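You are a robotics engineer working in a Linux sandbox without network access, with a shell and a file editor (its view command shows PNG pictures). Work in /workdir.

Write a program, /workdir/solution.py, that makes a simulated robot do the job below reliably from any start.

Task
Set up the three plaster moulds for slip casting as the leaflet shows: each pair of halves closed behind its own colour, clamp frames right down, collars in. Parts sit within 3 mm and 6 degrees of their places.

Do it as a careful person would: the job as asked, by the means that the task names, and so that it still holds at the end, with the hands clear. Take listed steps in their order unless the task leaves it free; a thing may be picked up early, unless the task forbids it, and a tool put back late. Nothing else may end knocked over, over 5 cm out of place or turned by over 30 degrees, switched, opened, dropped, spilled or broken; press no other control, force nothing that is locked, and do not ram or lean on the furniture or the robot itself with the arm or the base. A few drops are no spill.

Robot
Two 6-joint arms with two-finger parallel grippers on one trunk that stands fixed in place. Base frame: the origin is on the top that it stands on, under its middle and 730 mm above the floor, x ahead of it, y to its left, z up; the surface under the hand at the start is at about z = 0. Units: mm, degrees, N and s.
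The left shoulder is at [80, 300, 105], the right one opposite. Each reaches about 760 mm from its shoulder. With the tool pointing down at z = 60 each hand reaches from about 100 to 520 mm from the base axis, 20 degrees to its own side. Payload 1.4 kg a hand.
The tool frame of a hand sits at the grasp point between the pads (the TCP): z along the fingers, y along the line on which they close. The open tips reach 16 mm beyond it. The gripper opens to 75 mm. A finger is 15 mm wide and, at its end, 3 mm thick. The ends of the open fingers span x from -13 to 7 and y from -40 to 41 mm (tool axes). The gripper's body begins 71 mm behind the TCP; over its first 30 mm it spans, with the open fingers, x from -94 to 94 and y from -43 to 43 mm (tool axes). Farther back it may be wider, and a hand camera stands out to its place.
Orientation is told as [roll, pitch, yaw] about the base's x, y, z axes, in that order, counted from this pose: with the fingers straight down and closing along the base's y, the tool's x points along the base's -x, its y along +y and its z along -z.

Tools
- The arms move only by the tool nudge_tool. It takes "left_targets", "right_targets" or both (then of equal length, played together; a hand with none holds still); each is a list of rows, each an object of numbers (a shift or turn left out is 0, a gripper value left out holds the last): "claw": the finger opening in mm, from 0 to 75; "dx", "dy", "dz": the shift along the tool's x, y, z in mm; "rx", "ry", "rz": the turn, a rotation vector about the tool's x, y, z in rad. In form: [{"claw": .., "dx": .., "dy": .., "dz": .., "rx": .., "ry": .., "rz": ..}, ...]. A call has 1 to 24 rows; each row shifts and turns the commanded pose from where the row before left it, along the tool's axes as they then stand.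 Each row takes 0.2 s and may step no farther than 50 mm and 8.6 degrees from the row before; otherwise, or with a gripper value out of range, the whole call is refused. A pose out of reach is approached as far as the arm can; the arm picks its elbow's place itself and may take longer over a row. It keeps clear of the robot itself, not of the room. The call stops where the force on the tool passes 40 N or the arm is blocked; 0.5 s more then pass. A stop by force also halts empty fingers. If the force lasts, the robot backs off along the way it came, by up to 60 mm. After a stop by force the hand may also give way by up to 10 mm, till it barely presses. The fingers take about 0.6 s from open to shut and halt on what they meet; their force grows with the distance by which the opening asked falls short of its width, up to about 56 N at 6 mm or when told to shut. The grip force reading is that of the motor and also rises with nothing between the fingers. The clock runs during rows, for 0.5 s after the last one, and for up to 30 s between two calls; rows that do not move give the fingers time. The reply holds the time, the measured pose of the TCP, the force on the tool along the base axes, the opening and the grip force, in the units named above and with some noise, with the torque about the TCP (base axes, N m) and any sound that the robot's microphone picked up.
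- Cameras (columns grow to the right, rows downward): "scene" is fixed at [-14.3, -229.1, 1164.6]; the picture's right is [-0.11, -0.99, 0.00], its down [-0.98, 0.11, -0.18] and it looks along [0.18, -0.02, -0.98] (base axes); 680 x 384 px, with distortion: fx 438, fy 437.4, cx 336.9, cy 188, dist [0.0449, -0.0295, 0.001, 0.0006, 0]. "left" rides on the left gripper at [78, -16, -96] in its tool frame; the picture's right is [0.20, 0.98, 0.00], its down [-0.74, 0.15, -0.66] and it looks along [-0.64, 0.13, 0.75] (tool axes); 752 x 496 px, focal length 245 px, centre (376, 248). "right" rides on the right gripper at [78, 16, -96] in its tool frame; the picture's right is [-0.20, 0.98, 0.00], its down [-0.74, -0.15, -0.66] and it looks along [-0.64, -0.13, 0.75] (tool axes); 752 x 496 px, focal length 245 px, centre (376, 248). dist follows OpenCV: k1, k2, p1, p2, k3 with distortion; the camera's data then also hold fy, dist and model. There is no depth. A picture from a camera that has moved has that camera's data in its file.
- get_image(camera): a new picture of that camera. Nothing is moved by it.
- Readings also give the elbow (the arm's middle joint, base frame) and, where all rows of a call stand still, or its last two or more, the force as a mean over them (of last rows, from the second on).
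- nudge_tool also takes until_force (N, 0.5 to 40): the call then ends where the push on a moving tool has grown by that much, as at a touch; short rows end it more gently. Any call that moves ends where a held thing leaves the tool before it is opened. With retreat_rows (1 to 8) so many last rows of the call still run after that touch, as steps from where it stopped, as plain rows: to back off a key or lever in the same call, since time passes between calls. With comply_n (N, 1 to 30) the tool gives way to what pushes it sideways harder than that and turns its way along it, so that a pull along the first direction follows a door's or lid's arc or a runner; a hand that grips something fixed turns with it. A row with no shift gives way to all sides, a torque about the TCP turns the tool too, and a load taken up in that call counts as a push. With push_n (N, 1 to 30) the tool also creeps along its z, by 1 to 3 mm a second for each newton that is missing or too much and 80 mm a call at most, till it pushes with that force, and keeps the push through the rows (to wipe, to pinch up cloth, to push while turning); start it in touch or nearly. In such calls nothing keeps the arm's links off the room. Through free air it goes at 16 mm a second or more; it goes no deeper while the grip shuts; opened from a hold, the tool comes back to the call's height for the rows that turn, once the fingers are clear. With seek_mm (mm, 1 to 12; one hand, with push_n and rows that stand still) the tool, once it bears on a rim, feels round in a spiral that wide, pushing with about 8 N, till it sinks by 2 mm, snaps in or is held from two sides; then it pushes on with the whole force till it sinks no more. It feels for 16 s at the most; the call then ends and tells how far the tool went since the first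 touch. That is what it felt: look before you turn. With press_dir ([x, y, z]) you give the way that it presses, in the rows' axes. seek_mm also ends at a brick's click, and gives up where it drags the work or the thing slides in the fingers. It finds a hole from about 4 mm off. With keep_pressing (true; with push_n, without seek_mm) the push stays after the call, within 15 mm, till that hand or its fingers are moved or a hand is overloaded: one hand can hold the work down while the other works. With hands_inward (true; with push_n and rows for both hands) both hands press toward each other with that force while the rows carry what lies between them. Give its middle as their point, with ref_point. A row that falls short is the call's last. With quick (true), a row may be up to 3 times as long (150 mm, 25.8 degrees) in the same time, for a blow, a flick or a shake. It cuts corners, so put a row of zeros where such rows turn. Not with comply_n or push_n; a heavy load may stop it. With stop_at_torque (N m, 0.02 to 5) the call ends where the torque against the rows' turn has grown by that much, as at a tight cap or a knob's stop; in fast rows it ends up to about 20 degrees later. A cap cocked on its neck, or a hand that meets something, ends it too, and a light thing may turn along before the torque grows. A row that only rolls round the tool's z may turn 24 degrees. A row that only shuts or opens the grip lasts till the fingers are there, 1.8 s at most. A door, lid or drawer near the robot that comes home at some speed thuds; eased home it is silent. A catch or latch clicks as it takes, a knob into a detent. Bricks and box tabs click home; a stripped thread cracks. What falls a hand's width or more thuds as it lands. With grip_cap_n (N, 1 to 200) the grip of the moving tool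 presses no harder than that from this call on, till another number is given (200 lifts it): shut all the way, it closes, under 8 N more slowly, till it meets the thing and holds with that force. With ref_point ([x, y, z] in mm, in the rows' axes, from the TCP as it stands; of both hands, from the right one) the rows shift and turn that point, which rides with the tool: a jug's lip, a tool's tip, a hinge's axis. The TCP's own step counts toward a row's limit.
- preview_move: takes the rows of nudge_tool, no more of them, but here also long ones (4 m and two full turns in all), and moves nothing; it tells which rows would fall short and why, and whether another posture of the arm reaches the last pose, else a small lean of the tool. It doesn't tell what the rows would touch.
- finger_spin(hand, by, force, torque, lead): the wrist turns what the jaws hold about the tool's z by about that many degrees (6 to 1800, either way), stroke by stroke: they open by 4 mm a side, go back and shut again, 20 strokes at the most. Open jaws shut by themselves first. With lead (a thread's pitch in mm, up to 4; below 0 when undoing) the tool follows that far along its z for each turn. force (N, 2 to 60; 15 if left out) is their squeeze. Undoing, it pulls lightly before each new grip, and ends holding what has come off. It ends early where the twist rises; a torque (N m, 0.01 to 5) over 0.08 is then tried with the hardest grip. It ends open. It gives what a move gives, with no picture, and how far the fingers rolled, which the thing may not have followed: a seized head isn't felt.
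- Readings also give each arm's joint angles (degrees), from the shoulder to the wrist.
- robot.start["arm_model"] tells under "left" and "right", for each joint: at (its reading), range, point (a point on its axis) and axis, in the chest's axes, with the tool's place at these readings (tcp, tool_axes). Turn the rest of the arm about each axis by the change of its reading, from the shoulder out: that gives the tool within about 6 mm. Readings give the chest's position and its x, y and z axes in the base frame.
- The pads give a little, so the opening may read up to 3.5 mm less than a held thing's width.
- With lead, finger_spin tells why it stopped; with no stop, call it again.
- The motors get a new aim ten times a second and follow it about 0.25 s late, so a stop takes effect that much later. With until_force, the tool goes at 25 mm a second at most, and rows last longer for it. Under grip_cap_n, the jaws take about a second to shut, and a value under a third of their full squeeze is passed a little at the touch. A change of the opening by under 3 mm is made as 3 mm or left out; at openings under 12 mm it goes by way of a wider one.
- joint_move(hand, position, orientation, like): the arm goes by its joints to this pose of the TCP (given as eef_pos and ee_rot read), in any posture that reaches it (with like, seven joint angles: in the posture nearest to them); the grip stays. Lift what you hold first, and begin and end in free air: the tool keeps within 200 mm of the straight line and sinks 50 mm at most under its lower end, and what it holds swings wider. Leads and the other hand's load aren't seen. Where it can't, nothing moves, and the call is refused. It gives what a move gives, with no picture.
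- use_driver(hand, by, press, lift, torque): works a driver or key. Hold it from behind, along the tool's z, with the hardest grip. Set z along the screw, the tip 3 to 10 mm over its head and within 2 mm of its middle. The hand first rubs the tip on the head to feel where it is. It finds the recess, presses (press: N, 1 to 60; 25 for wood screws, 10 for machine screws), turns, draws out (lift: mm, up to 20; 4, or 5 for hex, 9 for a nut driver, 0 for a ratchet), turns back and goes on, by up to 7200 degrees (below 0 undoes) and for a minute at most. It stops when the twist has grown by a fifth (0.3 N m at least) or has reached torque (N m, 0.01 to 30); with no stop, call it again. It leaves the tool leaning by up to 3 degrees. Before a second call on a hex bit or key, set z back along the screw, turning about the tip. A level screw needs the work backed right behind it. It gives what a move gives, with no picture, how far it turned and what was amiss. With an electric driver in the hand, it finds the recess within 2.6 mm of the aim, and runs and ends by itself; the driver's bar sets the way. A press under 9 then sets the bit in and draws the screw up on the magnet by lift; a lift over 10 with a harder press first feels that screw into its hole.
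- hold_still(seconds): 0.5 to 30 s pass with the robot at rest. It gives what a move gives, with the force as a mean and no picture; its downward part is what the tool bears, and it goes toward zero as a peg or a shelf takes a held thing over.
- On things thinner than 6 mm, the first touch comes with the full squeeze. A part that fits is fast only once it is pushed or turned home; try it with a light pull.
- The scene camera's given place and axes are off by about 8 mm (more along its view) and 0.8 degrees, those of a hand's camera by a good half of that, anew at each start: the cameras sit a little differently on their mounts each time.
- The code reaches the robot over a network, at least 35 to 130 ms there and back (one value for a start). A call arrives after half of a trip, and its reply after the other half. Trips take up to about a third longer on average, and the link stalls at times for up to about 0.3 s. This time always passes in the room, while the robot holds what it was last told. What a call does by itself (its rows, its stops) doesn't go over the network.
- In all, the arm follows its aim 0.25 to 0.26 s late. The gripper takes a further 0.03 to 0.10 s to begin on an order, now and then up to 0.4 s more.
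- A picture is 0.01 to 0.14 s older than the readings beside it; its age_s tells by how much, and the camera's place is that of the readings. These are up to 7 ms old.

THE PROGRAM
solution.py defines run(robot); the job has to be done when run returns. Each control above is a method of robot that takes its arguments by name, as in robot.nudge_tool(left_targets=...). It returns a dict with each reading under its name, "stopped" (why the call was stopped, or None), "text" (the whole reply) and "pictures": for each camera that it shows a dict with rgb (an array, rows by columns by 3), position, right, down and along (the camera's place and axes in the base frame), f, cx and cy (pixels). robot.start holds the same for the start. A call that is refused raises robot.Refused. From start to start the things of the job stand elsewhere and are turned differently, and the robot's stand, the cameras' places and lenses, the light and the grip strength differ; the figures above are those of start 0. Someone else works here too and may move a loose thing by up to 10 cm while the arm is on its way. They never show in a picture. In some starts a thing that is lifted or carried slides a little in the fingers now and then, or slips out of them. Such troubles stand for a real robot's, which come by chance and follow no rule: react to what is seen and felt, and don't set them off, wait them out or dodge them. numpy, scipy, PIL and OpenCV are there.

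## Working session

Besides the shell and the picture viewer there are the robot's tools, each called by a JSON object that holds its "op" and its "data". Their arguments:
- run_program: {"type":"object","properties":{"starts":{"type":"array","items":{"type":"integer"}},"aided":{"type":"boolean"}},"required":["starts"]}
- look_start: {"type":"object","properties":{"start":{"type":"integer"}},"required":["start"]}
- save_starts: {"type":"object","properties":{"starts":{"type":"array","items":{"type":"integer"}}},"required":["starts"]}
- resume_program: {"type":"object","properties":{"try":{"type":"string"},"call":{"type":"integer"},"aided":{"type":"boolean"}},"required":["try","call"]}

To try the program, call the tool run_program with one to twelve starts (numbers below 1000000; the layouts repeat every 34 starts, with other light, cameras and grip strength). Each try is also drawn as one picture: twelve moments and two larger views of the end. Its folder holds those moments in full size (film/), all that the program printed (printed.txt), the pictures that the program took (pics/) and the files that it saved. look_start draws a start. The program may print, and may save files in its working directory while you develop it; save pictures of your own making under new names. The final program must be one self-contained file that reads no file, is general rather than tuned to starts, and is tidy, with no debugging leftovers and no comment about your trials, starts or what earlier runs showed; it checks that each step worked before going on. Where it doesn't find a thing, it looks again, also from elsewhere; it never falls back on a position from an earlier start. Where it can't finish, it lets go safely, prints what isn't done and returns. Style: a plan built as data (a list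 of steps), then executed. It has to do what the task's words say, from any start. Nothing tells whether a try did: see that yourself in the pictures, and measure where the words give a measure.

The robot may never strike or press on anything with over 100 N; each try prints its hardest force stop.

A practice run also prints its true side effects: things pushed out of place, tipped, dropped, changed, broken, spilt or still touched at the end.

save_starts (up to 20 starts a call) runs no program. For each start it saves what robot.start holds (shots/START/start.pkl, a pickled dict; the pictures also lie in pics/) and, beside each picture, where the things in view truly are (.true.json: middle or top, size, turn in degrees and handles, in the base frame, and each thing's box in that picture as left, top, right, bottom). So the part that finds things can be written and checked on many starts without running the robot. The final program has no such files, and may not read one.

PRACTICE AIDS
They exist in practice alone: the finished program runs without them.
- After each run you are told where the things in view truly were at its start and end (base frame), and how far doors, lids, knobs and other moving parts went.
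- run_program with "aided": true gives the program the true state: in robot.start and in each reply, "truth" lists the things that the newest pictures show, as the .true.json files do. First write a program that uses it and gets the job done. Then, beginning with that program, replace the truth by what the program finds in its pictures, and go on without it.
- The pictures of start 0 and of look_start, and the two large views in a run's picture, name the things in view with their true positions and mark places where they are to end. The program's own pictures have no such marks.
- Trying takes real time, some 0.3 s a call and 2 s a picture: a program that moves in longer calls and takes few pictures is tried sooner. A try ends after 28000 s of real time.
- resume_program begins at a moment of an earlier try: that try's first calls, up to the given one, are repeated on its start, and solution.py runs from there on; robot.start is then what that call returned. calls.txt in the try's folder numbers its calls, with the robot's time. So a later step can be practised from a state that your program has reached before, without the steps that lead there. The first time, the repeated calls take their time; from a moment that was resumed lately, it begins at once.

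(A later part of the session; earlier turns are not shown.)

```bash
cd /workdir; cat src/e_world.py src/f_find.py
```

```text
# ---------------------------------------------------------------- where the hands and the things truly are

def spread(place, turn):
    """A pose's covariance from its standard deviations in mm and in degrees."""
    return np.diag(np.r_[np.broadcast_to(place, 3), np.broadcast_to(turn, 3) * DEG] ** 2)


def in_axes(frame):
    """Maps a step in the outer axes to the same step in the frame's axes."""
    return np.kron(np.eye(2), frame[:3, :3].T)


# An arm's errors: joint offsets, joint play, its stand, its hand, and a rest that changes with the posture.
ERROR_MEANS = np.array([np.array([0, 0.5, 0, 0, 0, 0]) * DEG, np.array([0.1, 0.05, 0, 0.1, 0.12, 0.15]) * DEG,
                        [0, 0, 0, 0, -0.8 * DEG, 0], [-1.5, 0, 0, 0, 0, 0], np.zeros(6)])
ERROR_SIGMAS = np.array([np.array([0.8, 0.8, 2.2, 3, 1.5, 1.5]) * DEG, np.array([5, 5, 3, 15, 10, 25]) * DEG / 100,
                         [10, 3, 6, 0.4 * DEG, 0.9 * DEG, 0.3 * DEG], [1.5, 1.5, 3, *[0.3 * DEG] * 3],
                         [1.2, 1.2, 1.2, *[0.4 * DEG] * 3]])


@dataclass(eq=False)
class Thing:
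    shape: Shape
    pose: np.ndarray
    slot: np.ndarray          # its rows in the world's covariance
    absent: bool = False      # it is not at that pose any more
    lost: bool = False        # and it has to be looked for
    misses: int = 0           # how often in a row it did not show where it should

    @property
    def centre(self):
        return apply(self.pose, self.shape.centre)

    def lose(self):
        self.absent = self.lost = True


class World:
    """A Kalman filter over the errors of both arms and the poses of all things."""

    def __init__(self, arms):
        self.arms, self.things = arms, []
        self.errors = {arm.hand: ERROR_MEANS.copy() for arm in arms}
        self.slots = {arm.hand: i * 30 + np.arange(30) for i, arm in enumerate(arms)}
        self.last_postures = {arm.hand: arm.q for arm in arms}
        self.covariance = np.diag(np.tile(ERROR_SIGMAS.ravel() ** 2, len(arms)))

    def add(self, shape, place, doubt, base=None):
        size = len(self.covariance)
        self.covariance = np.pad(self.covariance, (0, 6))
        self.things.append(Thing(shape, place, size + np.arange(6)))
        self.put(self.things[-1], place, doubt, base)
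        return self.things[-1]

    def put(self, thing, place, doubt, base=None):
        """Gives a thing a new pose, whose doubt is its own or comes on top of that of the thing that it stands on."""
        thing.pose, thing.absent, thing.lost, thing.misses = place, False, False, 0
        self.covariance[thing.slot], self.covariance[:, thing.slot] = 0, 0
        if base:
            arm = lever(place[:3, 3] - base.pose[:3, 3])
            self.covariance[thing.slot] = arm @ self.covariance[base.slot]
            self.covariance[:, thing.slot] = self.covariance[:, base.slot] @ arm.T
        self.covariance[np.ix_(thing.slot, thing.slot)] += doubt

    def loosen(self, things, doubt):
        """Allows that the things have been moved as one."""
        rows = np.concatenate([thing.slot for thing in things])
        spreading = np.vstack([lever(thing.pose[:3, 3] - things[0].pose[:3, 3]) for thing in things])
        self.covariance[np.ix_(rows, rows)] += spreading @ doubt @ spreading.T

    def tool(self, arm, q=None):
        """The tool's true pose now, or in another posture with the play in its middle."""
        offsets, play, stand, hand, rest = self.errors[arm.hand]
        plain = arm.linkage.tool((arm.q - play * arm.lash if q is None else q) + offsets)
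        return stepped(plain, lever(plain[:3, 3] - arm.linkage.base) @ stand + in_axes(plain).T @ hand + rest)

    def camera(self, arm):
        return self.tool(arm) @ arm.mount

    def posture(self, arm, goal, frame=np.eye(4), slack=None):
        """The posture that truly brings a frame that rides on the tool to the goal.

        Given some slack, the big joints, which move by jerks, stay at rest where the others will do.
        """
        offsets = self.errors[arm.hand][0]
        fresh = arm.linkage.solve(goal @ inv(frame)) - offsets
        tries = [] if slack is None else [(arm.link, [3, 4, 5]), (arm.link, [1, 3, 4, 5])]
        weights = np.ones(6) if slack is None else 1 / slack
        for q, joints in [*tries, (fresh if np.isfinite(fresh).all() else arm.link, list(range(6)))]:
            q = q.copy()
            for _ in range(5):
                tool = self.tool(arm, q)
                error = weights * offset(tool @ frame, goal)
                slopes = weights[:, None] * (lever(tool[:3, :3] @ frame[:3, 3]) @ arm.linkage.jacobian(q + offsets))
                q[joints] += np.linalg.lstsq(slopes[:, joints], error, rcond=None)[0].clip(-0.3, 0.3)
            if np.abs(error).max() < 0.75 and arm.linkage.room(q) > 2 * DEG:
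                break
        return q

    def advance(self, arm):
        """Lets the part of the arm's error that can't be foreseen fade as the arm moves."""
        travel = np.abs(arm.q - self.last_postures[arm.hand])
        self.last_postures[arm.hand] = arm.q
        kept, rows = math.exp(-travel.sum() / (40 * DEG) - 0.004), self.slots[arm.hand][24:]
        self.errors[arm.hand][4] *= kept
        self.covariance[rows] *= kept
        self.covariance[:, rows] *= kept
        loose = arm.linkage.jacobian(arm.q) * np.minimum(travel + 0.03 * DEG, 0.6 * ERROR_MEANS[1])
        self.covariance[np.ix_(rows, rows)] += (1 - kept ** 2) * np.diag(ERROR_SIGMAS[4] ** 2) + loose @ loose.T

    def sight(self, arm, thing):
        """The thing's expected pose in the camera, its slopes against the filter's state, and its covariance."""
        tool, joints = self.tool(arm), arm.linkage.jacobian(arm.q)
        own = np.hstack([joints, -joints * arm.lash, lever(tool[:3, 3] - arm.linkage.base), in_axes(tool).T, np.eye(6)])
        camera = tool @ arm.mount
        slopes = np.zeros((6, len(self.covariance)))
        slopes[:, thing.slot] = in_axes(camera)
        slopes[:, self.slots[arm.hand]] = -in_axes(camera) @ lever(thing.pose[:3, 3] - tool[:3, 3]) @ own
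        seen = inv(camera) @ thing.pose
        blur = spread(0.1 + norm(seen[:3, 3]) ** 2 / 150000, 0.15 if thing.shape.radius > 100 else 0.5)
        return seen, slopes, slopes @ self.covariance @ slopes.T + blur

    def observe(self, arm, thing, fit):
        """Takes in a fit; one that the filter would not have believed counts less."""
        seen, slopes, doubt = self.sight(arm, thing)
        pull = fit.pull - fit.info @ offset(fit.seen, seen)
        force = np.linalg.solve(np.eye(6) + fit.info @ doubt, pull)
        doubt = doubt * max(1.0, force @ doubt @ force / 25)
        gain = self.covariance @ slopes.T @ np.linalg.inv(np.eye(6) + fit.info @ doubt)
        change = gain @ pull
        self.covariance -= gain @ fit.info @ slopes @ self.covariance
        self.covariance = (self.covariance + self.covariance.T) / 2
        for other in self.arms:
            self.errors[other.hand] += change[self.slots[other.hand]].reshape(5, 6)
            other.play = self.errors[other.hand][1].clip(0.03 * DEG, DEG)
        for other in self.things:
            other.pose = stepped(other.pose, change[other.slot])


# ---------------------------------------------------------------- finding things

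CELL = 4.0
CORNER, EXTENT = np.array([-80.0, -840.0]), np.array([200, 420])
GRID = CORNER + CELL * np.moveaxis(np.indices(EXTENT), 0, -1)


def robot_solids(linkage, q):
    """Solids around an arm's links."""
    points = linkage.chain(q)[0]
    knots = np.vstack([np.linspace(a, b, 4, endpoint=False) for a, b in zip(points, points[1:])] + [points[-1]])
    ball = drum([(22, -38), (42, -14), (42, 14), (22, 38)], 8)
    return [np.vstack([a + ball, b + ball]) for a, b in zip(knots, knots[1:])]


def base_solids(linkage):
    return [linkage.base + drum([(46, 0), (46, 130)]), linkage.base + box((-38, 38), (-102, 102), (0, 5))]


MAST = [drum([(22, z)]) - X * (z - 100) / 4.5 for z in range(100, 500, 50)]
TRUNK = [drum([(52, 0), (52, 40), (36, 115)])] + [np.vstack(pair) for pair in zip(MAST, MAST[1:])]


# Tests on a pixel's log ratios of green to red and of blue to green, and on its brightness.
COLOURS = {"white": lambda a, b, light: (a > -0.15) & (a < 0.1) & (b > -0.2) & (b < 0.08) & (light > 60),
           "dark": lambda a, b, light: (a > -0.05) & (a < 0.2) & (b > -0.03) & (b < 0.25) & (light < 125),
           "orange": lambda a, b, light: (a < -0.38) & (b < -0.5),
           "red": lambda a, b, light: (a < -0.4) & (b > -0.5) & (a - b < -0.12),
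           "green": lambda a, b, light: (a > 0.03) & (a - b > 0.4),
           "blue": lambda a, b, light: (a > 0.05) & (b > 0.15) & (a + b > 0.3),
           "brown": lambda a, b, light: (a < -0.15) & (a > -0.4) & (b < -0.08) & (a - b < 0.08),
           "wood": lambda a, b, light: (a > -0.32) & (b < -0.2) & (a - b > 0.11)}


class View(Picture):
    """A hand camera's picture, with the state that the robot was in."""

    def __init__(self, arm, data, others=()):
        super().__init__(data)
        self.hand, self.linkage, self.mount, self.q, self.lash = arm.hand, arm.linkage, arm.mount, arm.q, arm.lash
        self.free = ~self.painted(gripper_solids(arm.opening), inv(self.mount), 3)
        for other in others:
            self.free &= ~self.painted(robot_solids(other.linkage, other.q), inv(self.camera), 4)
            self.free &= ~self.painted(gripper_solids(other.opening), inv(self.camera) @ other.linkage.tool(other.q), 12)
        self.unexplained = self.free.copy()

    def palette(self):
        """For each pixel, one bit for each of the COLOURS."""
        image = self.smooth.astype(np.float32) / FINE
        red, green, blue = np.moveaxis(np.log(image + 6), 2, 0)
        light = image.max(2)
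        shade = np.clip((250 - light) / 150, 0, 1)
        a, b = green - red + 0.15 * shade, blue - green + 0.22 * shade
        return np.packbits([test(a, b, light) for test in COLOURS.values()], 0, "little")[0]

    def coloured(self, colour):
        return self.palette & (1 << list(COLOURS).index(colour)) > 0

    def from_above(self, image, height):
        """The image as it lies on a level plane, over the grid."""
        back = inv(self.camera)
        plane = np.column_stack([back[:3, 1] * CELL, back[:3, 0] * CELL, apply(back, [*CORNER, height])])
        lens = np.array([[self.f, 0, self.middle[0]], [0, self.f, self.middle[1]], [0, 0, 1]])
        warped = cv2.warpPerspective(image.astype(np.uint8), lens @ plane, tuple(EXTENT[::-1].tolist()),
                                     flags=cv2.INTER_NEAREST | cv2.WARP_INVERSE_MAP)
        return warped * (GRID @ back[2, :2] + back[2, 2] * height + back[2, 3] > 20)

    def likeness(self, shape, fit, hiders=()):
        """How well edges and colours speak for a fit; about 1 for a plain view of the right thing."""
        open_ = self.free.copy()
        for other, seen in hiders:
            if norm(apply(seen, other.centre)) < norm(apply(fit.seen, shape.centre)):
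                open_ &= ~self.painted(other.corners, seen)
        body, score = self.painted(shape.corners, fit.seen) & open_, 0.0
        for colour, corners, face in shape.patches:
            if (fit.seen[:3, :3] @ face) @ unit(apply(fit.seen, corners[0])) < -0.15:
                mark = self.painted([corners], fit.seen) & open_
                score += 16 * ((mark & self.coloured(colour)).sum() - 0.35 * mark.sum())
                body &= ~self.painted([corners], fit.seen, 1)
        score += (body & self.coloured(shape.colour)).sum() - 0.3 * body.sum()
        if shape.colour == "white":
            score -= 10 * sum((body & self.coloured(colour)).sum() for colour in POCKETS)
        size = 42 if shape.colour == "white" else shape.radius
        area = (apply(fit.seen, shape.centre)[2] / self.f) ** 2 / (3 * size ** 2)
        return score * area + (fit.support - 0.5) * fit.length * shape.spacing / (4 * size)


def votes(views, image, height):
    """Over the grid: the share of the views, the near ones first, in which the image is set; and their weight."""
    total = weight = 0
    for view in views:
        nearness = 1 / (1 + (((GRID - view.camera[:2, 3]) ** 2).sum(2) / 280 ** 2) ** 2)
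        total = total + nearness * view.from_above(image(view) & view.unexplained, height)
        weight = weight + nearness * view.from_above(view.unexplained, height)
    return (total / (weight + 0.15)).astype(np.float32), weight


def find_board(views):
    """A first guess of the board's pose."""
    share = votes(views, lambda v: v.coloured("brown"), BOARD)[0] - votes(views, lambda v: v.coloured("wood"), BOARD)[0]
    size = np.ptp(BOARD_SHAPE.outline[:, :2], axis=0) / CELL
    sums = cv2.blur(share, tuple(size[::-1].astype(int).tolist()), borderType=cv2.BORDER_CONSTANT)
    return pose([*GRID.reshape(-1, 2)[sums.argmax()], 0])


def fit_board(view, seen, doubt):
    """Lays the board over the brown in a picture, then onto its edges."""
    rows, columns = np.nonzero(view.free[::9, ::9] & (view.coloured("brown") | view.coloured("wood"))[::9, ::9])
    rays, signs = view.rays(9.0 * np.column_stack([columns, rows])), view.coloured("brown")[9 * rows, 9 * columns] - 0.5
    chance, stiffness, half = np.random.default_rng(0), np.linalg.inv(doubt), BOARD_SHAPE.outline.max(0)[:2]

    def worth(step):
        back = inv(stepped(seen, step))
        ways = rays @ back[:3, :3].T
        hits = back[:2, 3] + ways[:, :2] * (back[2, 3] - BOARD) / np.maximum(-ways[:, 2:], 1e-6)
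        return signs @ np.clip(0.5 + (half - np.abs(hits)).min(1) / 8, 0, 1) - step @ stiffness @ step / 2

    middle, scatter = np.zeros(6), doubt
    for _ in range(7):
        best = np.array(sorted(chance.multivariate_normal(middle, scatter, 120), key=worth)[-15:])
        middle, scatter = best.mean(0), 0.8 * np.cov(best.T) + 0.2 * scatter
    return fit_shape(view, BOARD_SHAPE, stepped(seen, middle), (seen, stiffness / 2), reaches=(6, 4, 3, 2, 2))


def in_front(view, shape, place, things):
    """Those of the things that may hide a part of the shape, with their poses in the camera."""
    back = inv(view.camera)
    aim = apply(back @ place, shape.centre)
    hiders = []
    for thing in things:
        other = apply(back, thing.centre)
        gap = norm(other - aim * np.clip(other @ aim / (aim @ aim), 0, 1))
        if thing.shape is not BOARD_SHAPE and not thing.absent and gap < shape.radius + thing.shape.radius:
            hiders.append((thing.shape, back @ thing.pose))
    return hiders


def resting(shape, up, yaw, anchor=None):
    """The pose of a shape that rests on the plane z = 0, one of its axes up and its anchor over the origin."""
    turn = rot(Z * yaw) @ aligning(up, Z)
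    middle = turn @ (shape.centre if anchor is None else anchor)
    return pose([-middle[0], -middle[1], -(shape.outline @ turn[2]).min()], turn)


def on_board(board, points):
    """How far inside the board's outline the points lie."""
    return (BOARD_SHAPE.outline.max(0)[:2] - np.abs(apply(inv(board), points)[..., :2])).min(-1)


def grounds(board, spot):
    """The planes that a thing may rest on at a spot: the board, the table, or the slope across the board's edge."""
    depth = on_board(board, spot)
    planes = [pose([*spot[:2], BOARD * (depth > -10)])]
    if -40 < depth < 10:
        inward = np.array([on_board(board, spot + way) - depth for way in (X, Y, Z)])
        planes.append(pose([*spot[:2], min(BOARD, BOARD + 0.2 * depth)], rot(np.cross(unit(inward), Z) * 0.2)))
    return planes


def clearest(views, spot, radius):
    """The views in the order of how well they show a place."""
    def worth(view):
        there = apply(inv(view.camera), spot + drum([(radius, -10), (radius, 20)], 8))
        return (view.shows(view.pixels(there)) & (there[:, 2] > 20)).mean() ** 3 / max(180, norm(there.mean(0))) \
            * (norm(there.mean(0)) < 520)
    return sorted((view for view in views if worth(view) > 1 / 1400), key=worth, reverse=True)


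@dataclass
class Guess:
    shape: Shape
    pose: np.ndarray
    doubt: np.ndarray
    scores: list = field(default_factory=list)

    def weigh(self, view, things):
        """Fits the guess to one more view."""
        seen, axes = inv(view.camera) @ self.pose, in_axes(view.camera)
        own, hiders = axes @ self.doubt @ axes.T, in_front(view, self.shape, self.pose, things)
        blur = spread(2 + norm(seen[:3, 3]) / 100, 1.5)
        fit = track(view, self.shape, seen, own + blur, hiders)
        self.scores.append(view.likeness(self.shape, fit, hiders))
        if fit.support > 0.5:
            gain = own @ np.linalg.inv(np.eye(6) + fit.info @ (own + blur))
            self.pose = stepped(self.pose, axes.T @ gain @ (fit.pull - fit.info @ offset(fit.seen, seen)))
            self.doubt = axes.T @ (own - gain @ fit.info @ own) @ axes

    @property
    def score(self):
        lowest = apply(self.pose, self.shape.outline)[:, 2].min()
        return sum(self.scores) / (len(self.scores) + 0.5) - max(0, abs(lowest - BOARD / 2) - 9) / 20

    def overlaps(self, things):
        inner = apply(self.pose, self.shape.centre + 0.6 * (self.shape.outline - self.shape.centre))
        return any((apply(inv(t.pose), inner) @ planes[:, :3].T + planes[:, 3]).max(1).min() < -3
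                   for t in things if not t.absent and t.shape is not BOARD_SHAPE for planes in t.shape.planes)


def identify(everything, spot, colour, shapes, board, things):
    """The likeliest thing at a spot where a colour shows: every way to lie is tried, the best in several views."""
    views = clearest(everything, spot, 35)
    doubt, tried = spread((7, 7, 5), 3 if BED_SHAPE in shapes else 6), []
    for view in views[:2]:
        back, near, starts = inv(view.camera), in_front(view, FOOT_SHAPE, pose(spot), things), []
        reach = 4 + 26 * view.f / max(100, apply(back, spot)[2])
        for shape, ground in itertools.product(shapes, grounds(board, spot)[:1 if BED_SHAPE in shapes else 2]):
            anchor = next((corners.mean(0) for name, corners, _ in shape.patches if name == colour), None)
            for up in shape.ups[:1 if anchor is not None else None]:
                span = 360 / len(shape.twins) if up[2] > 0.99 else 360
                tries = [view.slide(shape, back @ ground @ resting(shape, up, yaw * DEG, anchor), reach, near)
                         for yaw in np.arange(0, span, 4 if shape is BED_SHAPE else 12)]
                scores = np.array([score for score, _ in tries])
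                peaks = np.flatnonzero((scores >= np.roll(scores, 1)) & (scores >= np.roll(scores, -1)))
                for rank, i in enumerate(peaks[np.argsort(-scores[peaks])][:3]):
                    head_start = 0.1 * (rank == 0 and up[2] > 0.99)
                    starts.append((scores[i] + head_start, Guess(shape, view.camera @ tries[i][1], doubt)))
        for _, guess in sorted(starts, key=lambda start: -start[0])[:16]:
            guess.weigh(view, things)
            tried.append(guess)
    for count in (8, 3):
        tried = sorted((g for g in tried if not g.overlaps(things)), key=lambda g: -g.score)[:count]
        if tried:
            views = clearest(everything, apply(tried[0].pose, tried[0].shape.centre), 35)[:5]
        for guess in tried:
            guess.scores, guess.doubt = [], doubt / 2
            for view in views:
                guess.weigh(view, things)
    return sorted(tried, key=lambda g: -g.score)


# What gives a thing away: a colour at a height, the size of its blot, the least share of the views, and the shapes.
CLUES = [("green", 24, 7, 0.1, [BED_SHAPE]), ("blue", 24, 7, 0.1, [BED_SHAPE]),
         *((colour, HEIGHTS[colour] + 6, 7, 0.07, [shape]) for colour, shape in HALF_SHAPES.items()),
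         ("white", 24, 12, 0.25, [FOOT_SHAPE, *HALF_SHAPES.values()]),
         ("orange", 17, 20, 0.08, [FRAME_SHAPE]), ("dark", 22, 11, 0.25, [COLLAR_SHAPE])]
WANTED = {BED_SHAPE: 1, FOOT_SHAPE: 3, FRAME_SHAPE: 3, COLLAR_SHAPE: 3, **dict.fromkeys(HALF_SHAPES.values(), 2)}
SURE, POSSIBLE = 0.55, 0.4


class Sight:
    """Takes pictures, finds things in them and keeps the world up to date."""

    def __init__(self, robot, world):
        self.robot, self.world = robot, world
        self.board = self.leaflet = None
        self.cloth = np.zeros(EXTENT, np.float32)
        self.fixtures = TRUNK + [solid for arm in world.arms for solid in base_solids(arm.linkage)]

    def snap(self, arm):
        view = View(arm, self.robot.get_image(camera=arm.hand)["pictures"][arm.hand],
                    [other for other in self.world.arms if other is not arm])
        view.camera = self.world.camera(view)
        note_view(view)  #DEV
        return view

    def settle(self, views):
        """Finds the board and the leaflet, and by the board the errors of the arms."""
        world = self.world
        self.board = world.add(BOARD_SHAPE, find_board(views), spread((25, 25, 0.1), (0.05, 0.05, 2)))
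        for view in views:
            world.advance(view)
            seen, _, doubt = world.sight(view, self.board)
            fit = fit_board(view, seen, doubt)
            if fit.support > 0.5 and fit.length > 20:
                world.observe(view, self.board, fit)
        for view in views:
            self.follow(view)
        guess = Guess(LEAFLET_SHAPE, self.board.pose @ pose(175 * X), spread((12, 25, 3), (0.3, 3, 1)))
        for view in clearest(views, apply(guess.pose, LEAFLET_SHAPE.centre), 60)[:8]:
            guess.weigh(view, [])
        self.leaflet = world.add(LEAFLET_SHAPE, guess.pose, spread(1, 0.1))

    def follow(self, view, first=(), hiders=()):
        """Fits the known things to a view; gives the fits of those that should show in it."""
        world, fits = self.world, {}
        world.advance(view)
        view.camera = world.camera(view)
        for thing in sorted(world.things, key=lambda t: (t not in first, t.shape.radius < 100,
                                                         norm(t.centre - view.camera[:3, 3]))):
            if thing.absent or thing is self.leaflet or norm(thing.centre - view.camera[:3, 3]) > 380 + thing.shape.radius:
                continue
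            seen, _, doubt = world.sight(view, thing)
            near = [*in_front(view, thing.shape, thing.pose, set(world.things) - {thing}), *hiders]
            if view.edges(thing.shape, seen, near)[3].sum() < 25:
                continue
            fits[thing] = fit = track(view, thing.shape, seen, doubt, near)
            if fit.support > 0.6:
                world.observe(view, thing, fit)
                view.camera, thing.misses = world.camera(view), 0
            elif fit.support < 0.35 and fit.length * thing.shape.spacing > 4 * thing.shape.radius:
                thing.misses += 1
        log_view(view, fits, hiders)  #DEV
        return fits

    def seeds(self, views, colour, height, size, least):
        """Spots where the views agree on a colour that no known thing accounts for, the clearest first."""
        share = cv2.GaussianBlur(votes(views, lambda v: v.coloured(colour), height)[0], (0, 0), size / CELL)
        peaks = (share == cv2.dilate(share, np.ones((11, 11), np.uint8))) & (share > least)
        spots = np.column_stack([GRID[peaks], np.full(peaks.sum(), height)])[np.argsort(-share[peaks])]
        behind = apply(inv(self.leaflet.pose), spots)
        return spots[(spots[:, 0] > -45) & (spots[:, 0] < 640) & (on_board(self.board.pose, spots) > -260)
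                     & ((behind[:, 0] < -5) | (np.abs(behind[:, 1]) > 235))]

    def account(self, views, things):
        for view in views:
            back = inv(view.camera)
            view.unexplained = view.free & ~view.painted(
                self.fixtures + [apply(t.pose, corners) for t in things for corners in t.shape.corners
                                 if t is not self.board and not t.absent], back, 3)

    def discover(self, views, wanted):
        """Guesses for the things that are wanted (a count for each shape), the surest first."""
        found = []
        for *clue, shapes in CLUES:
            shapes, tried = [shape for shape in shapes if wanted.get(shape)], []
            for _ in range(24 if len(shapes) > 1 else 9):
                if all(sum(g.shape is shape and g.score > SURE for g in found) >= wanted[shape] for shape in shapes):
                    break
                things = self.world.things + [Thing(guess.shape, guess.pose, None) for guess in found]
                self.account(views, things)
                spot = next((s for s in self.seeds(views, *clue) if all(norm(s - t) > 20 for t in tried)), None)
                if spot is None:
                    break
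                best = identify(views, spot, clue[0], shapes, self.board.pose, things)[:1]
                if best and best[0].score > (POSSIBLE if clue[0] not in POCKETS else SURE):
                    found += best
                else:
                    tried.append(spot)
        return sorted(found, key=lambda g: -g.score)

    def missing(self):
        counts = {shape: count - sum(t.shape.parts.count(shape) for t in self.world.things if not t.lost)
                  for shape, count in WANTED.items()}
        return {shape: count for shape, count in counts.items() if count}

    def seat(self, shape, place):
        """The pose and its doubt; a thing that lies level on the board or on the table is set down on it."""
        up = max(shape.ups, key=lambda axis: place[2, :3] @ axis)
        level = pose(place[:3, 3], aligning(place[:3, :3] @ up, Z) @ place[:3, :3])
        corners = apply(level, shape.outline)
        lowest = corners[:, 2].min()
        depths = on_board(self.board.pose, corners[corners[:, 2] < lowest + 1])
        if angle(place[:3, :3] @ up, Z) * shape.radius < 4.5 + 2 * (shape is COLLAR_SHAPE) and (
                depths.mean() > 6 or depths.max() < -3):
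            ground = BOARD * (depths.mean() > 0)
            if abs(lowest - ground) < 8:
                return shifted(level, (ground - lowest) * Z), spread((6, 6, 0.4), (0.3, 0.3, 3))
        return place, spread((6, 6, 5), 3)

    def take_stock(self, views, lenient=True):
        """Looks for what is missing in the views, and enters what it finds in the world."""
        world, found = self.world, []
        for guess in self.discover(views, self.missing()):
            if guess.shape in self.missing() and (lenient or guess.score > SURE):
                lost = [thing for thing in world.things if thing.lost and thing.shape is guess.shape]
                found.append(min(lost, key=lambda t: norm(t.pose[:3, 3] - guess.pose[:3, 3])) if lost
                             else world.add(guess.shape, guess.pose, guess.doubt))
                world.put(found[-1], guess.pose, guess.doubt)
        for _ in range(2 if found else 0):
            for thing in found:
                world.put(thing, *self.seat(thing.shape, thing.pose))
            for view in views:
                self.follow(view)

    def clutter(self, views):
        """Over the grid, the height of the red cloth that lies about, carved from its outlines."""
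        self.account(views, self.world.things)
        blots = {}
        for view in views:
            red = view.coloured("red") & view.unexplained
            warm = cv2.morphologyEx((red | view.coloured("orange") & view.unexplained).astype(np.uint8),
                                    cv2.MORPH_CLOSE, np.ones((7, 7), np.uint8))
            count, labels = cv2.connectedComponents(warm)
            blots[view] = np.zeros_like(warm)
            for label in np.flatnonzero(np.bincount(labels[red], minlength=count) > 400):
                cv2.fillConvexPoly(blots[view], cv2.convexHull(np.argwhere((labels == label) & red)[:, ::-1]), 1)
        heights = np.zeros(EXTENT, np.float32)
        for height in range(10, 170, 10):
            share, weight = votes(views, lambda v: blots[v] > 0, height)
            heights[(share * (weight + 0.15) > 0.7 * weight) & (weight > 0.15) & (heights == height - 10)] = height
        heights = cv2.morphologyEx(heights, cv2.MORPH_OPEN, disc(3))
        count, labels = cv2.connectedComponents((heights > 0).astype(np.uint8))
        heap = (np.bincount(labels[heights > 70], minlength=count) > 60)[labels] & (heights > 0)
        return heap * np.minimum(heights, 30 + 2.5 * CELL * cv2.distanceTransform(heap.astype(np.uint8), cv2.DIST_L2, 5))
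```

```bash
cd /workdir; cat src/g_plan.py src/h_steps.py
```

```text
# ---------------------------------------------------------------- grips, obstacles and routes

BITE = np.array([0, 0, 10.0])     # the point between the fingertips that a grip is aimed by (tool axes)
SLACK = 15                        # how much wider than the thing the fingers open


def surface(solids, spacing):
    """Points that cover the surfaces of convex solids."""
    points = []
    for corners in solids:
        for a, b, c in corners[ConvexHull(corners).simplices]:
            count = math.ceil(2 * max(norm(a - b), norm(a - c), norm(b - c)) / spacing)
            i, j = np.triu_indices(count + 1)
            points.append(a + np.outer(i / count, b - a) + np.outer(1 - j / count, c - a))
    points = np.vstack([*solids, *points])
    firsts = np.unique(np.round(points / spacing), axis=0, return_index=True)[1]
    return np.unique(np.vstack([*solids, points[firsts]]), axis=0)


@functools.cache
def hand_points(opening):
    """Points on the fingers, the gripper's body, its motor and its camera (tool axes)."""
    solids = gripper_solids(opening)
    body = [box((-88, 11), (-48, 48), (-106, -68)), box((8, 93), (-30, 30), (-125, -81)),
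            drum([(36, -215), (36, -106)], 8) - 45 * X]
    return np.vstack([surface(solids[0:10:5], 5), surface(solids[1:5] + solids[6:10], 13), surface(body, 20)])


@functools.cache
def shape_points(shape):
    return surface(shape.corners, 9)


@dataclass(eq=False)
class Grip:
    pose: np.ndarray          # the tool in the thing's axes
    width: float
    cost: float


def grip_at(point, lean, flip, width, cost=0.0):
    """The fingers close along the thing's y; the hand leans from its z toward its x."""
    turn = turns(1, lean * DEG) @ TOOL_DOWN @ turns(2, flip * math.pi)
    return Grip(pose(np.asarray(point, float) - turn @ BITE, turn), width, cost)


@functools.cache
def grips(shape):
    if shape in PAIR_SHAPES.values():
        point, along = (0, 0, shape.outline[:, 2].max() - 10), pose(turn=turns(2, math.pi / 2))
        return [Grip(along @ grip_at(point, lean, flip, 50).pose, 50, 0.0)
                for lean, flip in itertools.product(range(-40, 41, 10), (0, 1))]
    if shape in HALF_SHAPES.values():
        height, found = shape.outline[:, 2].max(), []
        step = height - SHOULDER
        for lean, flip in itertools.product(range(-130, 131, 10), (0, 1)):
            if abs(lean) <= 50:
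                found += [grip_at((x, 0, step - 8), lean, flip, 56, cost) for x, cost in ((-14, 0), (-19, 0.2))]
            if abs(lean) >= 40:
                found.append(grip_at((-14 + 3 * np.sign(lean), 0, step - 9), lean, flip, 56, 0.1))
            if 50 <= abs(lean) <= 60:
                found.append(grip_at((-12.5 + np.sign(lean), 0, height - 10), lean, flip, 50, 0.6))
        return found
    width, heights = {FOOT_SHAPE: (56, (15, 18)), FRAME_SHAPE: (58, (9.5, 13)), COLLAR_SHAPE: (42, (17, 20))}[shape]
    return [grip_at((0, 0, height + abs(lean) / 12), lean, 0, width, cost)
            for lean in range(-40, 41, 10) for height, cost in zip(heights, (0, 0.8))]


def overhang(grip, shape, below):
    """How far the fingers stand out over a half's parting face, below some height."""
    points = apply(grip.pose, hand_points(grip.width))
    return points[points[:, 2] < below, 0].max(initial=-99)


def raster(solids, step, heights):
    """Raises a height map to the tops of convex solids."""
    for corners in solids:
        planes = ConvexHull(corners).equations
        low = np.maximum((corners.min(0)[:2] - CORNER) // step, 0).astype(int)
        high = np.minimum((corners.max(0)[:2] - CORNER) // step + 2, heights.shape).astype(int)
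        if (high > low).all():
            cells = CORNER + step * (low + np.moveaxis(np.indices(high - low), 0, -1))
            slope = np.where(np.abs(planes[:, 2]) < 1e-4, 1e-4, planes[:, 2])
            levels = -(cells @ planes[:, :2].T + planes[:, 3] - 0.5) / slope
            top, bottom = levels[..., slope > 0].min(-1), levels[..., slope < 0].max(-1)
            patch = heights[low[0]:high[0], low[1]:high[1]]
            np.maximum(patch, np.where(top >= bottom, top, 0), out=patch)
    return heights


class Terrain:
    """Height maps of what the hand has to keep clear of, each with a wider margin than the one before."""
    STEP, MARGINS, COSTS = 2.0, (2, 6, 12), (np.inf, 3.0, 0.6, 0.0)

    def __init__(self, sight, without=(), resting_arm=None):
        def heights(solids):
            return raster(solids, self.STEP, np.zeros(EXTENT * int(CELL / self.STEP), np.float32))

        def placed(things):
            return [apply(thing.pose, corners) for thing in things for corners in thing.shape.corners]

        things = [thing for thing in sight.world.things if thing not in without and not thing.absent]
        floors = [thing for thing in things if thing.shape in (BOARD_SHAPE, BED_SHAPE)]
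        self.floor = heights(placed(floors) + [base_solids(arm.linkage)[1] for arm in sight.world.arms])
        self.parts = heights(placed(set(things) - set(floors) - {sight.leaflet}))
        fixed = placed([sight.leaflet]) + TRUNK + [base_solids(arm.linkage)[0] for arm in sight.world.arms]
        if resting_arm:
            fixed += robot_solids(resting_arm.linkage, resting_arm.q)
            fixed.append(apply(sight.world.tool(resting_arm), box((-95, 95), (-65, 65), (-130, 16))))
        fixed = grown(heights(fixed), 4)
        cloth = cv2.resize(sight.cloth, self.floor.shape[::-1], interpolation=cv2.INTER_NEAREST)
        self.maps = []
        for margin in self.MARGINS:
            solid = np.maximum(grown(np.maximum(self.parts, fixed), margin // 2), grown(cloth, min(6, 2 * margin - 12)))
            self.maps.append(np.maximum(grown(self.floor, 1) + 0.5 + margin / 8, solid + margin * (solid > 0)))
        self.wide = grown(self.maps[0], 18)

    def at(self, heights, points):
        cells = np.clip((points[..., :2] - CORNER) / self.STEP + 0.5, 0, np.array(heights.shape) - 1).astype(int)
        return heights[cells[..., 0], cells[..., 1]]

    def cost(self, tools, points):
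        """For each pose of the tool, the cost of how near the points (tool axes) come to anything."""
        there = points @ tools[:, :3, :3].transpose(0, 2, 1) + tools[:, None, :3, 3]
        return np.take(self.COSTS, sum((there[..., 2] > self.at(heights, there)).all(1) for heights in self.maps))

    def spares_arm(self, linkage, postures):
        """Whether the forearm stays clear in each posture."""
        points = linkage.chain(postures)[0]
        there = np.linspace(points[:, 1], points[:, 2], 7, axis=1)
        return (there[..., 2] - 38 > self.at(self.wide, there)).all(1)


def grown(heights, cells):
    return cv2.dilate(heights, disc(cells)) if cells >= 0 else cv2.erode(heights, disc(-cells))


def upward(tools):
    """The way that comes nearest to straight up and still runs along the pads."""
    closing = tools[..., :3, 1]
    return unit(Z - closing * closing[..., 2:])


def raised(tools, by):
    higher = tools.copy()
    higher[..., :3, 3] += upward(tools) * by
    return higher


HAND_BOUNDS = np.vstack([box((-92, -45, 7), (-63, 63), (-72, 16)), box((100,), (-25, 0, 25), (-85,))])


def crowding(arm, tools):
    """The cost of poses that come close to either arm's stand, or to poses that did not work out."""
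    x, y, z = np.moveaxis(HAND_BOUNDS @ tools[:, :3, :3].transpose(0, 2, 1) + tools[:, None, :3, 3]
                          - arm.linkage.base, -1, 0)
    cost = 4.0 * ((np.hypot(x, y) < 75) & (z < 170) | (np.abs(x) < 50) & (np.abs(y) < 115) & (z < 65)).any(1)
    cost += 4.0 * (np.hypot(x, y + 2 * arm.linkage.base[1]) < 110).any(1)
    for tool, penalty in arm.shunned:
        alike = (tools[:, :3, :3] * tool[:3, :3]).sum((1, 2)) > 1 + 2 * math.cos(13 * DEG)
        cost += np.where(alike & (np.linalg.norm(tools[:, :3, 3] - tool[:3, 3], axis=1) < 15), penalty, 0)
    return cost


def reach_cost(world, arm, tools, rise):
    """How awkward it is for an arm to take these poses and to rise from them."""
    offsets, _, stand = world.errors[arm.hand][:3]
    back = pose(arm.linkage.base) @ inv(stepped(pose(arm.linkage.base), stand))
    low, high = (arm.linkage.solve(back @ t) - offsets for t in (tools, raised(tools, rise)))
    room = np.minimum(arm.linkage.room(low), arm.linkage.room(high) + 2 * DEG) / DEG
    with np.errstate(invalid="ignore"):
        cost = (1 + tools[..., 2, 2]) * 5 + np.maximum(0, 12 - room) / 6 + np.maximum(0, 2 - low[..., 2] / (20 * DEG))
        return np.where(room > 4, cost + crowding(arm, tools), np.inf)


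@dataclass
class Move:
    """One pick and the placement that follows it."""
    arm: Arm
    grip: Grip
    twin: np.ndarray          # which of the thing's like sides the grip is counted from
    pick: np.ndarray          # the tool in the thing's axes as the fingers close
    goal: np.ndarray          # where the thing ends, counted from that side
    final: bool
    cost: float


class Router:
    """Finds the cheapest chain of grips that takes a thing to a goal, setting it down on the way if need be."""
    RELAY = 4.0
    SLANTS = (0, -10, 10, -20, 20)     # the fingers may meet a far thing askew; it turns as they close

    def __init__(self, sight, thing):
        self.sight, self.world, self.thing, self.shape = sight, sight.world, thing, thing.shape
        self.terrain, self.grips = Terrain(sight, [thing]), grips(thing.shape)
        self.twins = thing.shape.twins[::2 if len(thing.shape.twins) > 4 else 1]
        self.sides = self.twins[:, None] @ np.array([grip.pose for grip in self.grips])
        self.rise = 30 + self.shape.radius / 2
        slants = self.SLANTS[:1 if len(self.shape.parts) > 1 else None]
        self.picks = np.concatenate([self.sides @ pose(BITE, turns(0, slant * DEG)) @ pose(-BITE) for slant in slants])
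        points = apply(thing.pose, shape_points(thing.shape))
        sunk = np.clip((self.terrain.at(self.terrain.floor, points) - points[:, 2]).max() - 0.5, 0, 8)
        self.first = self.costs(shifted(thing.pose, sunk * Z), self.terrain, self.picks)
        self.first += np.repeat(np.abs(slants) / 4, len(self.twins))[:, None]
        self.stops = None

    def reach(self, places, sides):
        """Costs by place, arm, side and grip, as far as the arms' reach goes."""
        tools = places[:, None, None] @ sides
        own = np.array([grip.cost for grip in self.grips])
        costs = np.full((len(places), 2) + sides.shape[:2], np.inf)
        for i, arm in enumerate(self.world.arms):
            near = (tools[..., 2, 2] < -0.45) & (np.linalg.norm(tools[..., :3, 3] - arm.linkage.base, axis=-1) < 640)
            costs[:, i][near] = reach_cost(self.world, arm, tools[near], self.rise)
        return costs + own / 2

    def costs(self, place, terrain, sides=None):
        """Costs by arm, side and grip of holding the thing at a place."""
        sides = self.sides if sides is None else sides
        costs = self.reach(place[None], sides)[0]
        for g in np.flatnonzero(np.isfinite(costs).any((0, 1))):
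            tools, points = place @ sides[:, g], hand_points(self.grips[g].width + SLACK)
            costs[:, :, g] += np.maximum(terrain.cost(tools, points), terrain.cost(raised(tools, 25), points))
        for i, arm in enumerate(self.world.arms):
            open_ = np.isfinite(costs[i])
            postures = np.nan_to_num(arm.linkage.solve(place @ sides[open_]))
            costs[i][open_] += np.where(terrain.spares_arm(arm.linkage, postures), 0, np.inf)
        return costs

    def lay_out_stops(self):
        """Poses in which the thing could be set down on free, level ground."""
        terrain, board = self.terrain, self.sight.board.pose
        spots = np.column_stack([GRID[::7, ::7].reshape(-1, 2), np.zeros(GRID[::7, ::7].size // 2)])
        depth, size = on_board(board, spots), self.shape.radius
        spots[:, 2] = BOARD * (depth > 0)
        free = terrain.at(grown(np.maximum(terrain.floor, terrain.maps[0] - 2), int(size / 2) + 6), spots) < spots[:, 2] + 1.5
        spots = spots[free & (np.abs(depth) > size) & (depth > -130) & (spots[:, 0] > 90)]
        ups = self.shape.ups[:1]
        if self.shape in HALF_SHAPES.values():
            ups += [up for up in self.shape.ups[1:] if self.thing.pose[2, :3] @ up > 0.7]
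        turned = [resting(self.shape, up, yaw * DEG) for up in ups for yaw in range(0, 360 // len(self.twins), 20)]
        self.stops = np.array([shifted(place, spot) for spot in spots for place in turned]).reshape(-1, 4, 4)
        self.detours = np.linalg.norm(self.stops[:, :2, 3] - self.thing.pose[:2, 3], axis=1) / 1000
        self.table = self.reach(self.stops, self.sides).min(2).reshape(len(self.stops), -1)
        for first in range(len(turned)):
            tools = turned[first] @ self.sides[0]
            low = [(hand_points(g.width) @ t[2, :3]).min() + t[2, 3] < 0.8 for g, t in zip(self.grips, tools)]
            self.table[first::len(turned), np.tile(low, 2)] = np.inf
        self.checked = {}

    def route(self, goal, last):
        """The first move of the cheapest chain; last holds the costs of ending at the goal."""
        start, end = self.first.min(1).ravel(), last.min(1).ravel()
        if not (np.isfinite(start).any() and np.isfinite(end).any()):
            return None
        chain, cost = [int((start + end).argmin())], (start + end).min()
        if cost > start.min() + end.min() + self.RELAY:
            if self.stops is None:
                self.lay_out_stops()
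            chain, cost = self.search(start, end)
        if not np.isfinite(cost):
            return None
        i, g = divmod(chain[0], len(self.grips))
        place, costs = (goal, last) if len(chain) == 1 else (self.stops[chain[1]], self.checked[chain[1]])
        side = self.first[i, :, g].argmin()
        return Move(self.world.arms[i], self.grips[g], self.twins[side % len(self.twins)], self.picks[side, g],
                    place @ self.twins[costs[i, :, g].argmin()], len(chain) == 1, float(cost))

    def refuge(self, move, away=0):
        """The nearest good place, so far away at least, to set the thing down from a move's grip; or None."""
        self.lay_out_stops()
        i, g = self.world.arms.index(move.arm), self.grips.index(move.grip)
        estimates, best = self.table[:, i * len(self.grips) + g] + 3 * self.detours, (np.inf, None)
        estimates[self.detours < away / 1000] = np.inf
        for stop in np.argsort(estimates)[:40]:
            if estimates[stop] >= best[0]:
                break
            costs = self.costs(self.stops[stop], self.terrain)[i, :, g] + 3 * self.detours[stop]
            if costs.min() < best[0]:
                best = costs.min(), self.stops[stop] @ self.twins[costs.argmin()]
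        return best[1]

    def removal(self):
        """A move that takes the thing out of the way; None if there is none."""
        move = self.route(self.thing.pose, np.zeros((2, 1, len(self.grips))))
        place = move and self.refuge(move, 70)
        return None if place is None else replace(move, goal=place, final=False)

    def search(self, start, end):
        """The cheapest chain of grips and stops; a stop is checked for obstacles once a chain passes it."""
        while True:
            holds, rests = [start], []
            for _ in range(3 if len(self.stops) else 0):
                rests.append((holds[-1] + self.table).min(1) + self.detours + self.RELAY)
                holds.append((rests[-1][:, None] + self.table).min(0))
            totals = np.array(holds) + end
            count, grip = np.unravel_index(totals.argmin(), totals.shape)
            chain = [int(grip)]
            for level in reversed(range(count)):
                stop = int((rests[level] + self.table[:, chain[0]]).argmin())
                chain = [int((holds[level] + self.table[stop]).argmin()), stop] + chain
            fresh = set(chain[1::2]) - set(self.checked)
            if not fresh or not np.isfinite(totals.min()):
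                return chain, totals.min()
            for stop in fresh:
                self.checked[stop] = self.costs(self.stops[stop], self.terrain)
                self.table[stop] = self.checked[stop].min(1).ravel()


def aloft(linkage, q, height, inward=1.0):
    """A posture like q, but with the hand at least so high; it leans outward as far as that needs."""
    tool, swing = linkage.tool(q), turns(2, q[0])
    place = tool[:3, 3] + Z * max(0, height - tool[2, 3])
    out = (place - linkage.base) @ swing[:, 0]
    tries = [pose(place - swing[:, 0] * (out - min(out, max(170, out * inward)) + nearer),
                  rot(-swing[:, 1] * lean * DEG) @ tool[:3, :3])
             for nearer in (0, 40, 80, 130) for lean in (0, 5, 10, 15, 20, 25, 30, 40)]
    postures = linkage.solve(np.array(tries))
    return postures[np.argmax(linkage.room(postures) > 3 * DEG)]


def transits(world, terrain, arm, goal, points, lowest=0):
    """Paths to the goal posture that are safe for the points (tool axes); the low and clear ones come first."""
    linkage, error = arm.linkage, inv(arm.linkage.tool(arm.link)) @ world.tool(arm)
    ways, tight = itertools.product((1.0, 0.6), (0, 70, 95, 120, 145, 170, 200, 230, 270)), []
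    for inward, height in sorted(ways, key=lambda way: way[1] < lowest):
        path = [aloft(linkage, q, height, inward) for q in (arm.link, goal) if height] + [goal]
        if inward < 1:
            path = [aloft(linkage, arm.link, height), *path[:-1], aloft(linkage, goal, height), goal]
        knots = [arm.link, *path]
        postures = np.vstack([np.linspace(a, b, 2 + int(np.abs(b - a).max() / (3 * DEG))) for a, b in zip(knots, knots[1:])])
        if (linkage.room(postures) > 0).all() and terrain.spares_arm(linkage, postures).all():
            tools = linkage.tool(postures) @ error
            ends = np.minimum(*(np.linalg.norm(tools[:, :3, 3] - tools[i, :3, 3], axis=1) for i in (0, -1)))
            tools[:, 2, 3] -= np.clip(ends / 4 - 2, -2, 12)
            costs = terrain.cost(tools, points)
            cost = np.where(ends < 25, np.minimum(costs, 0.1 * np.isfinite(costs) + 2 * np.isinf(costs)), costs).max()
            if cost <= 0.1:
                yield path
            elif np.isfinite(cost):
                tight.append((cost, path))
    yield from (path for _, path in sorted(tight, key=lambda option: option[0]))


def lookout(linkage, swing, out, height, lean, roll):
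    """A posture high over the table; swing and roll count toward the arm's own side."""
    side = np.sign(linkage.base[1])
    turn = turns(2, side * swing * DEG)
    q = linkage.solve(pose(linkage.base + turn @ (out, 0, height), turn @ turns(1, -lean * DEG) @ TOOL_DOWN))
    return np.r_[q[:5], side * roll * DEG]


def viewpoints(world, terrain, spot, count, arms):
    """Arms and postures from which a hand camera sees a spot well, each from another side."""
    options = []
    for arm in arms:
        family = np.array([lookout(arm.linkage, swing, out, *level, roll) for swing, out, level, roll in itertools.product(
            range(-105, 106, 15), (170, 230, 290, 350, 410), ((200, 14), (160, 8), (160, 25)), range(-110, 111, 55))])
        family = family[arm.linkage.room(family) > 3 * DEG]
        tools = arm.linkage.tool(family + world.errors[arm.hand][0])
        rays = spot - (tools @ arm.mount)[:, :3, 3]
        own = (rays[:, None] @ tools[:, :3, :3])[:, 0]
        good = (np.abs(np.arctan2(-own[:, 0], own[:, 2]) - 21 * DEG) < 9 * DEG) & (np.abs(own[:, 1]) < 0.4 * own[:, 2])
        if good.any():
            good[good] = (terrain.cost(tools[good] - 15 * np.outer(np.eye(4)[2], np.eye(4)[3]), hand_points(75)) == 0) \
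                & terrain.spares_arm(arm.linkage, family[good])
        options += [(arm, q, ray) for q, ray in zip(family[good], rays[good])]
    chosen = []
    while options and len(chosen) < count:
        options.sort(key=lambda o: norm(o[2]) - 250 * min([angle(o[2], c[2]) for c in chosen] + [0.7]))
        chosen.append(options.pop(0))
    return [(arm, q) for arm, q, _ in chosen]


# ---------------------------------------------------------------- the plan

@dataclass(frozen=True)
class Step:
    """One part to be put in its place on the bed; without a part, a last look at a mould."""
    stage: str
    colour: str
    shape: Shape = None
    height: float = 0.0       # of its place over the bed's underside
    fits: str = ""            # the earlier stage that it is lined up with
    follows: float = 1.0      # how far it follows that part, rather than the bed
    turned: bool = False
    depth: float = 0.0        # how far it sinks into or over what takes it
    play: float = np.inf      # how far it can lie to the side in there
    slide: float = 0.0        # how far it is slid along the bed
    gap: float = 0.0          # and how much of that way is left for when the pair is closed

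    @property
    def place(self):
        return pose((POCKETS[self.colour], 0, self.height), turns(2, math.pi * self.turned))

    def __str__(self):
        return f"{self.stage} of the {self.colour} mould"


def leaflet_steps():
    """The leaflet's steps in their order; within each, the three moulds may be served in any order."""
    base = FLOOR + FOOT
    return [
        [Step("foot", c, FOOT_SHAPE, FLOOR, depth=6, play=1) for c in POCKETS],
        [Step("left half", c, HALF_SHAPES[c], base, "foot", 0.5, slide=8, gap=0.9) for c in POCKETS],
        [Step("right half", c, HALF_SHAPES[c], base, "left half", turned=True, slide=9, gap=2.4) for c in POCKETS],
        [Step("closed pair", c, PAIR_SHAPES[c], base, "foot", 0.5) for c in POCKETS],
        [Step("frame", c, FRAME_SHAPE, base + HEIGHTS[c] - SHOULDER, "closed pair", depth=SHOULDER, play=0.75)
         for c in POCKETS],
        [Step("collar", c, COLLAR_SHAPE, base + HEIGHTS[c] - SPIGOT, "closed pair", depth=SPIGOT, play=1)
         for c in POCKETS],
        [Step("check", c) for c in POCKETS],
    ]


def ending(router, step, goal, mould):
    """The costs of each way to hold the part as it goes into its place; mould holds the parts already there."""
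    terrain = Terrain(router.sight, [router.thing, *mould])
    costs = np.maximum(*(router.costs(goal @ pose(way), terrain) for way in ((0, 0, 0), (-step.slide, 0, step.depth))))
    top = step.shape.outline[:, 2].max()
    for g, grip in enumerate(router.grips):
        lean = angle(grip.pose[:3, 2], -Z)
        costs[:, :, g] += np.inf if lean > 41 * DEG else (lean / (25 * DEG)) ** 2
        if step.turned:
            beside, above = overhang(grip, step.shape, top - SHOULDER + 1), overhang(grip, step.shape, top)
            costs[:, :, g] += np.inf if beside > -1.5 else 1.0 * (above > -1)
    return costs
```

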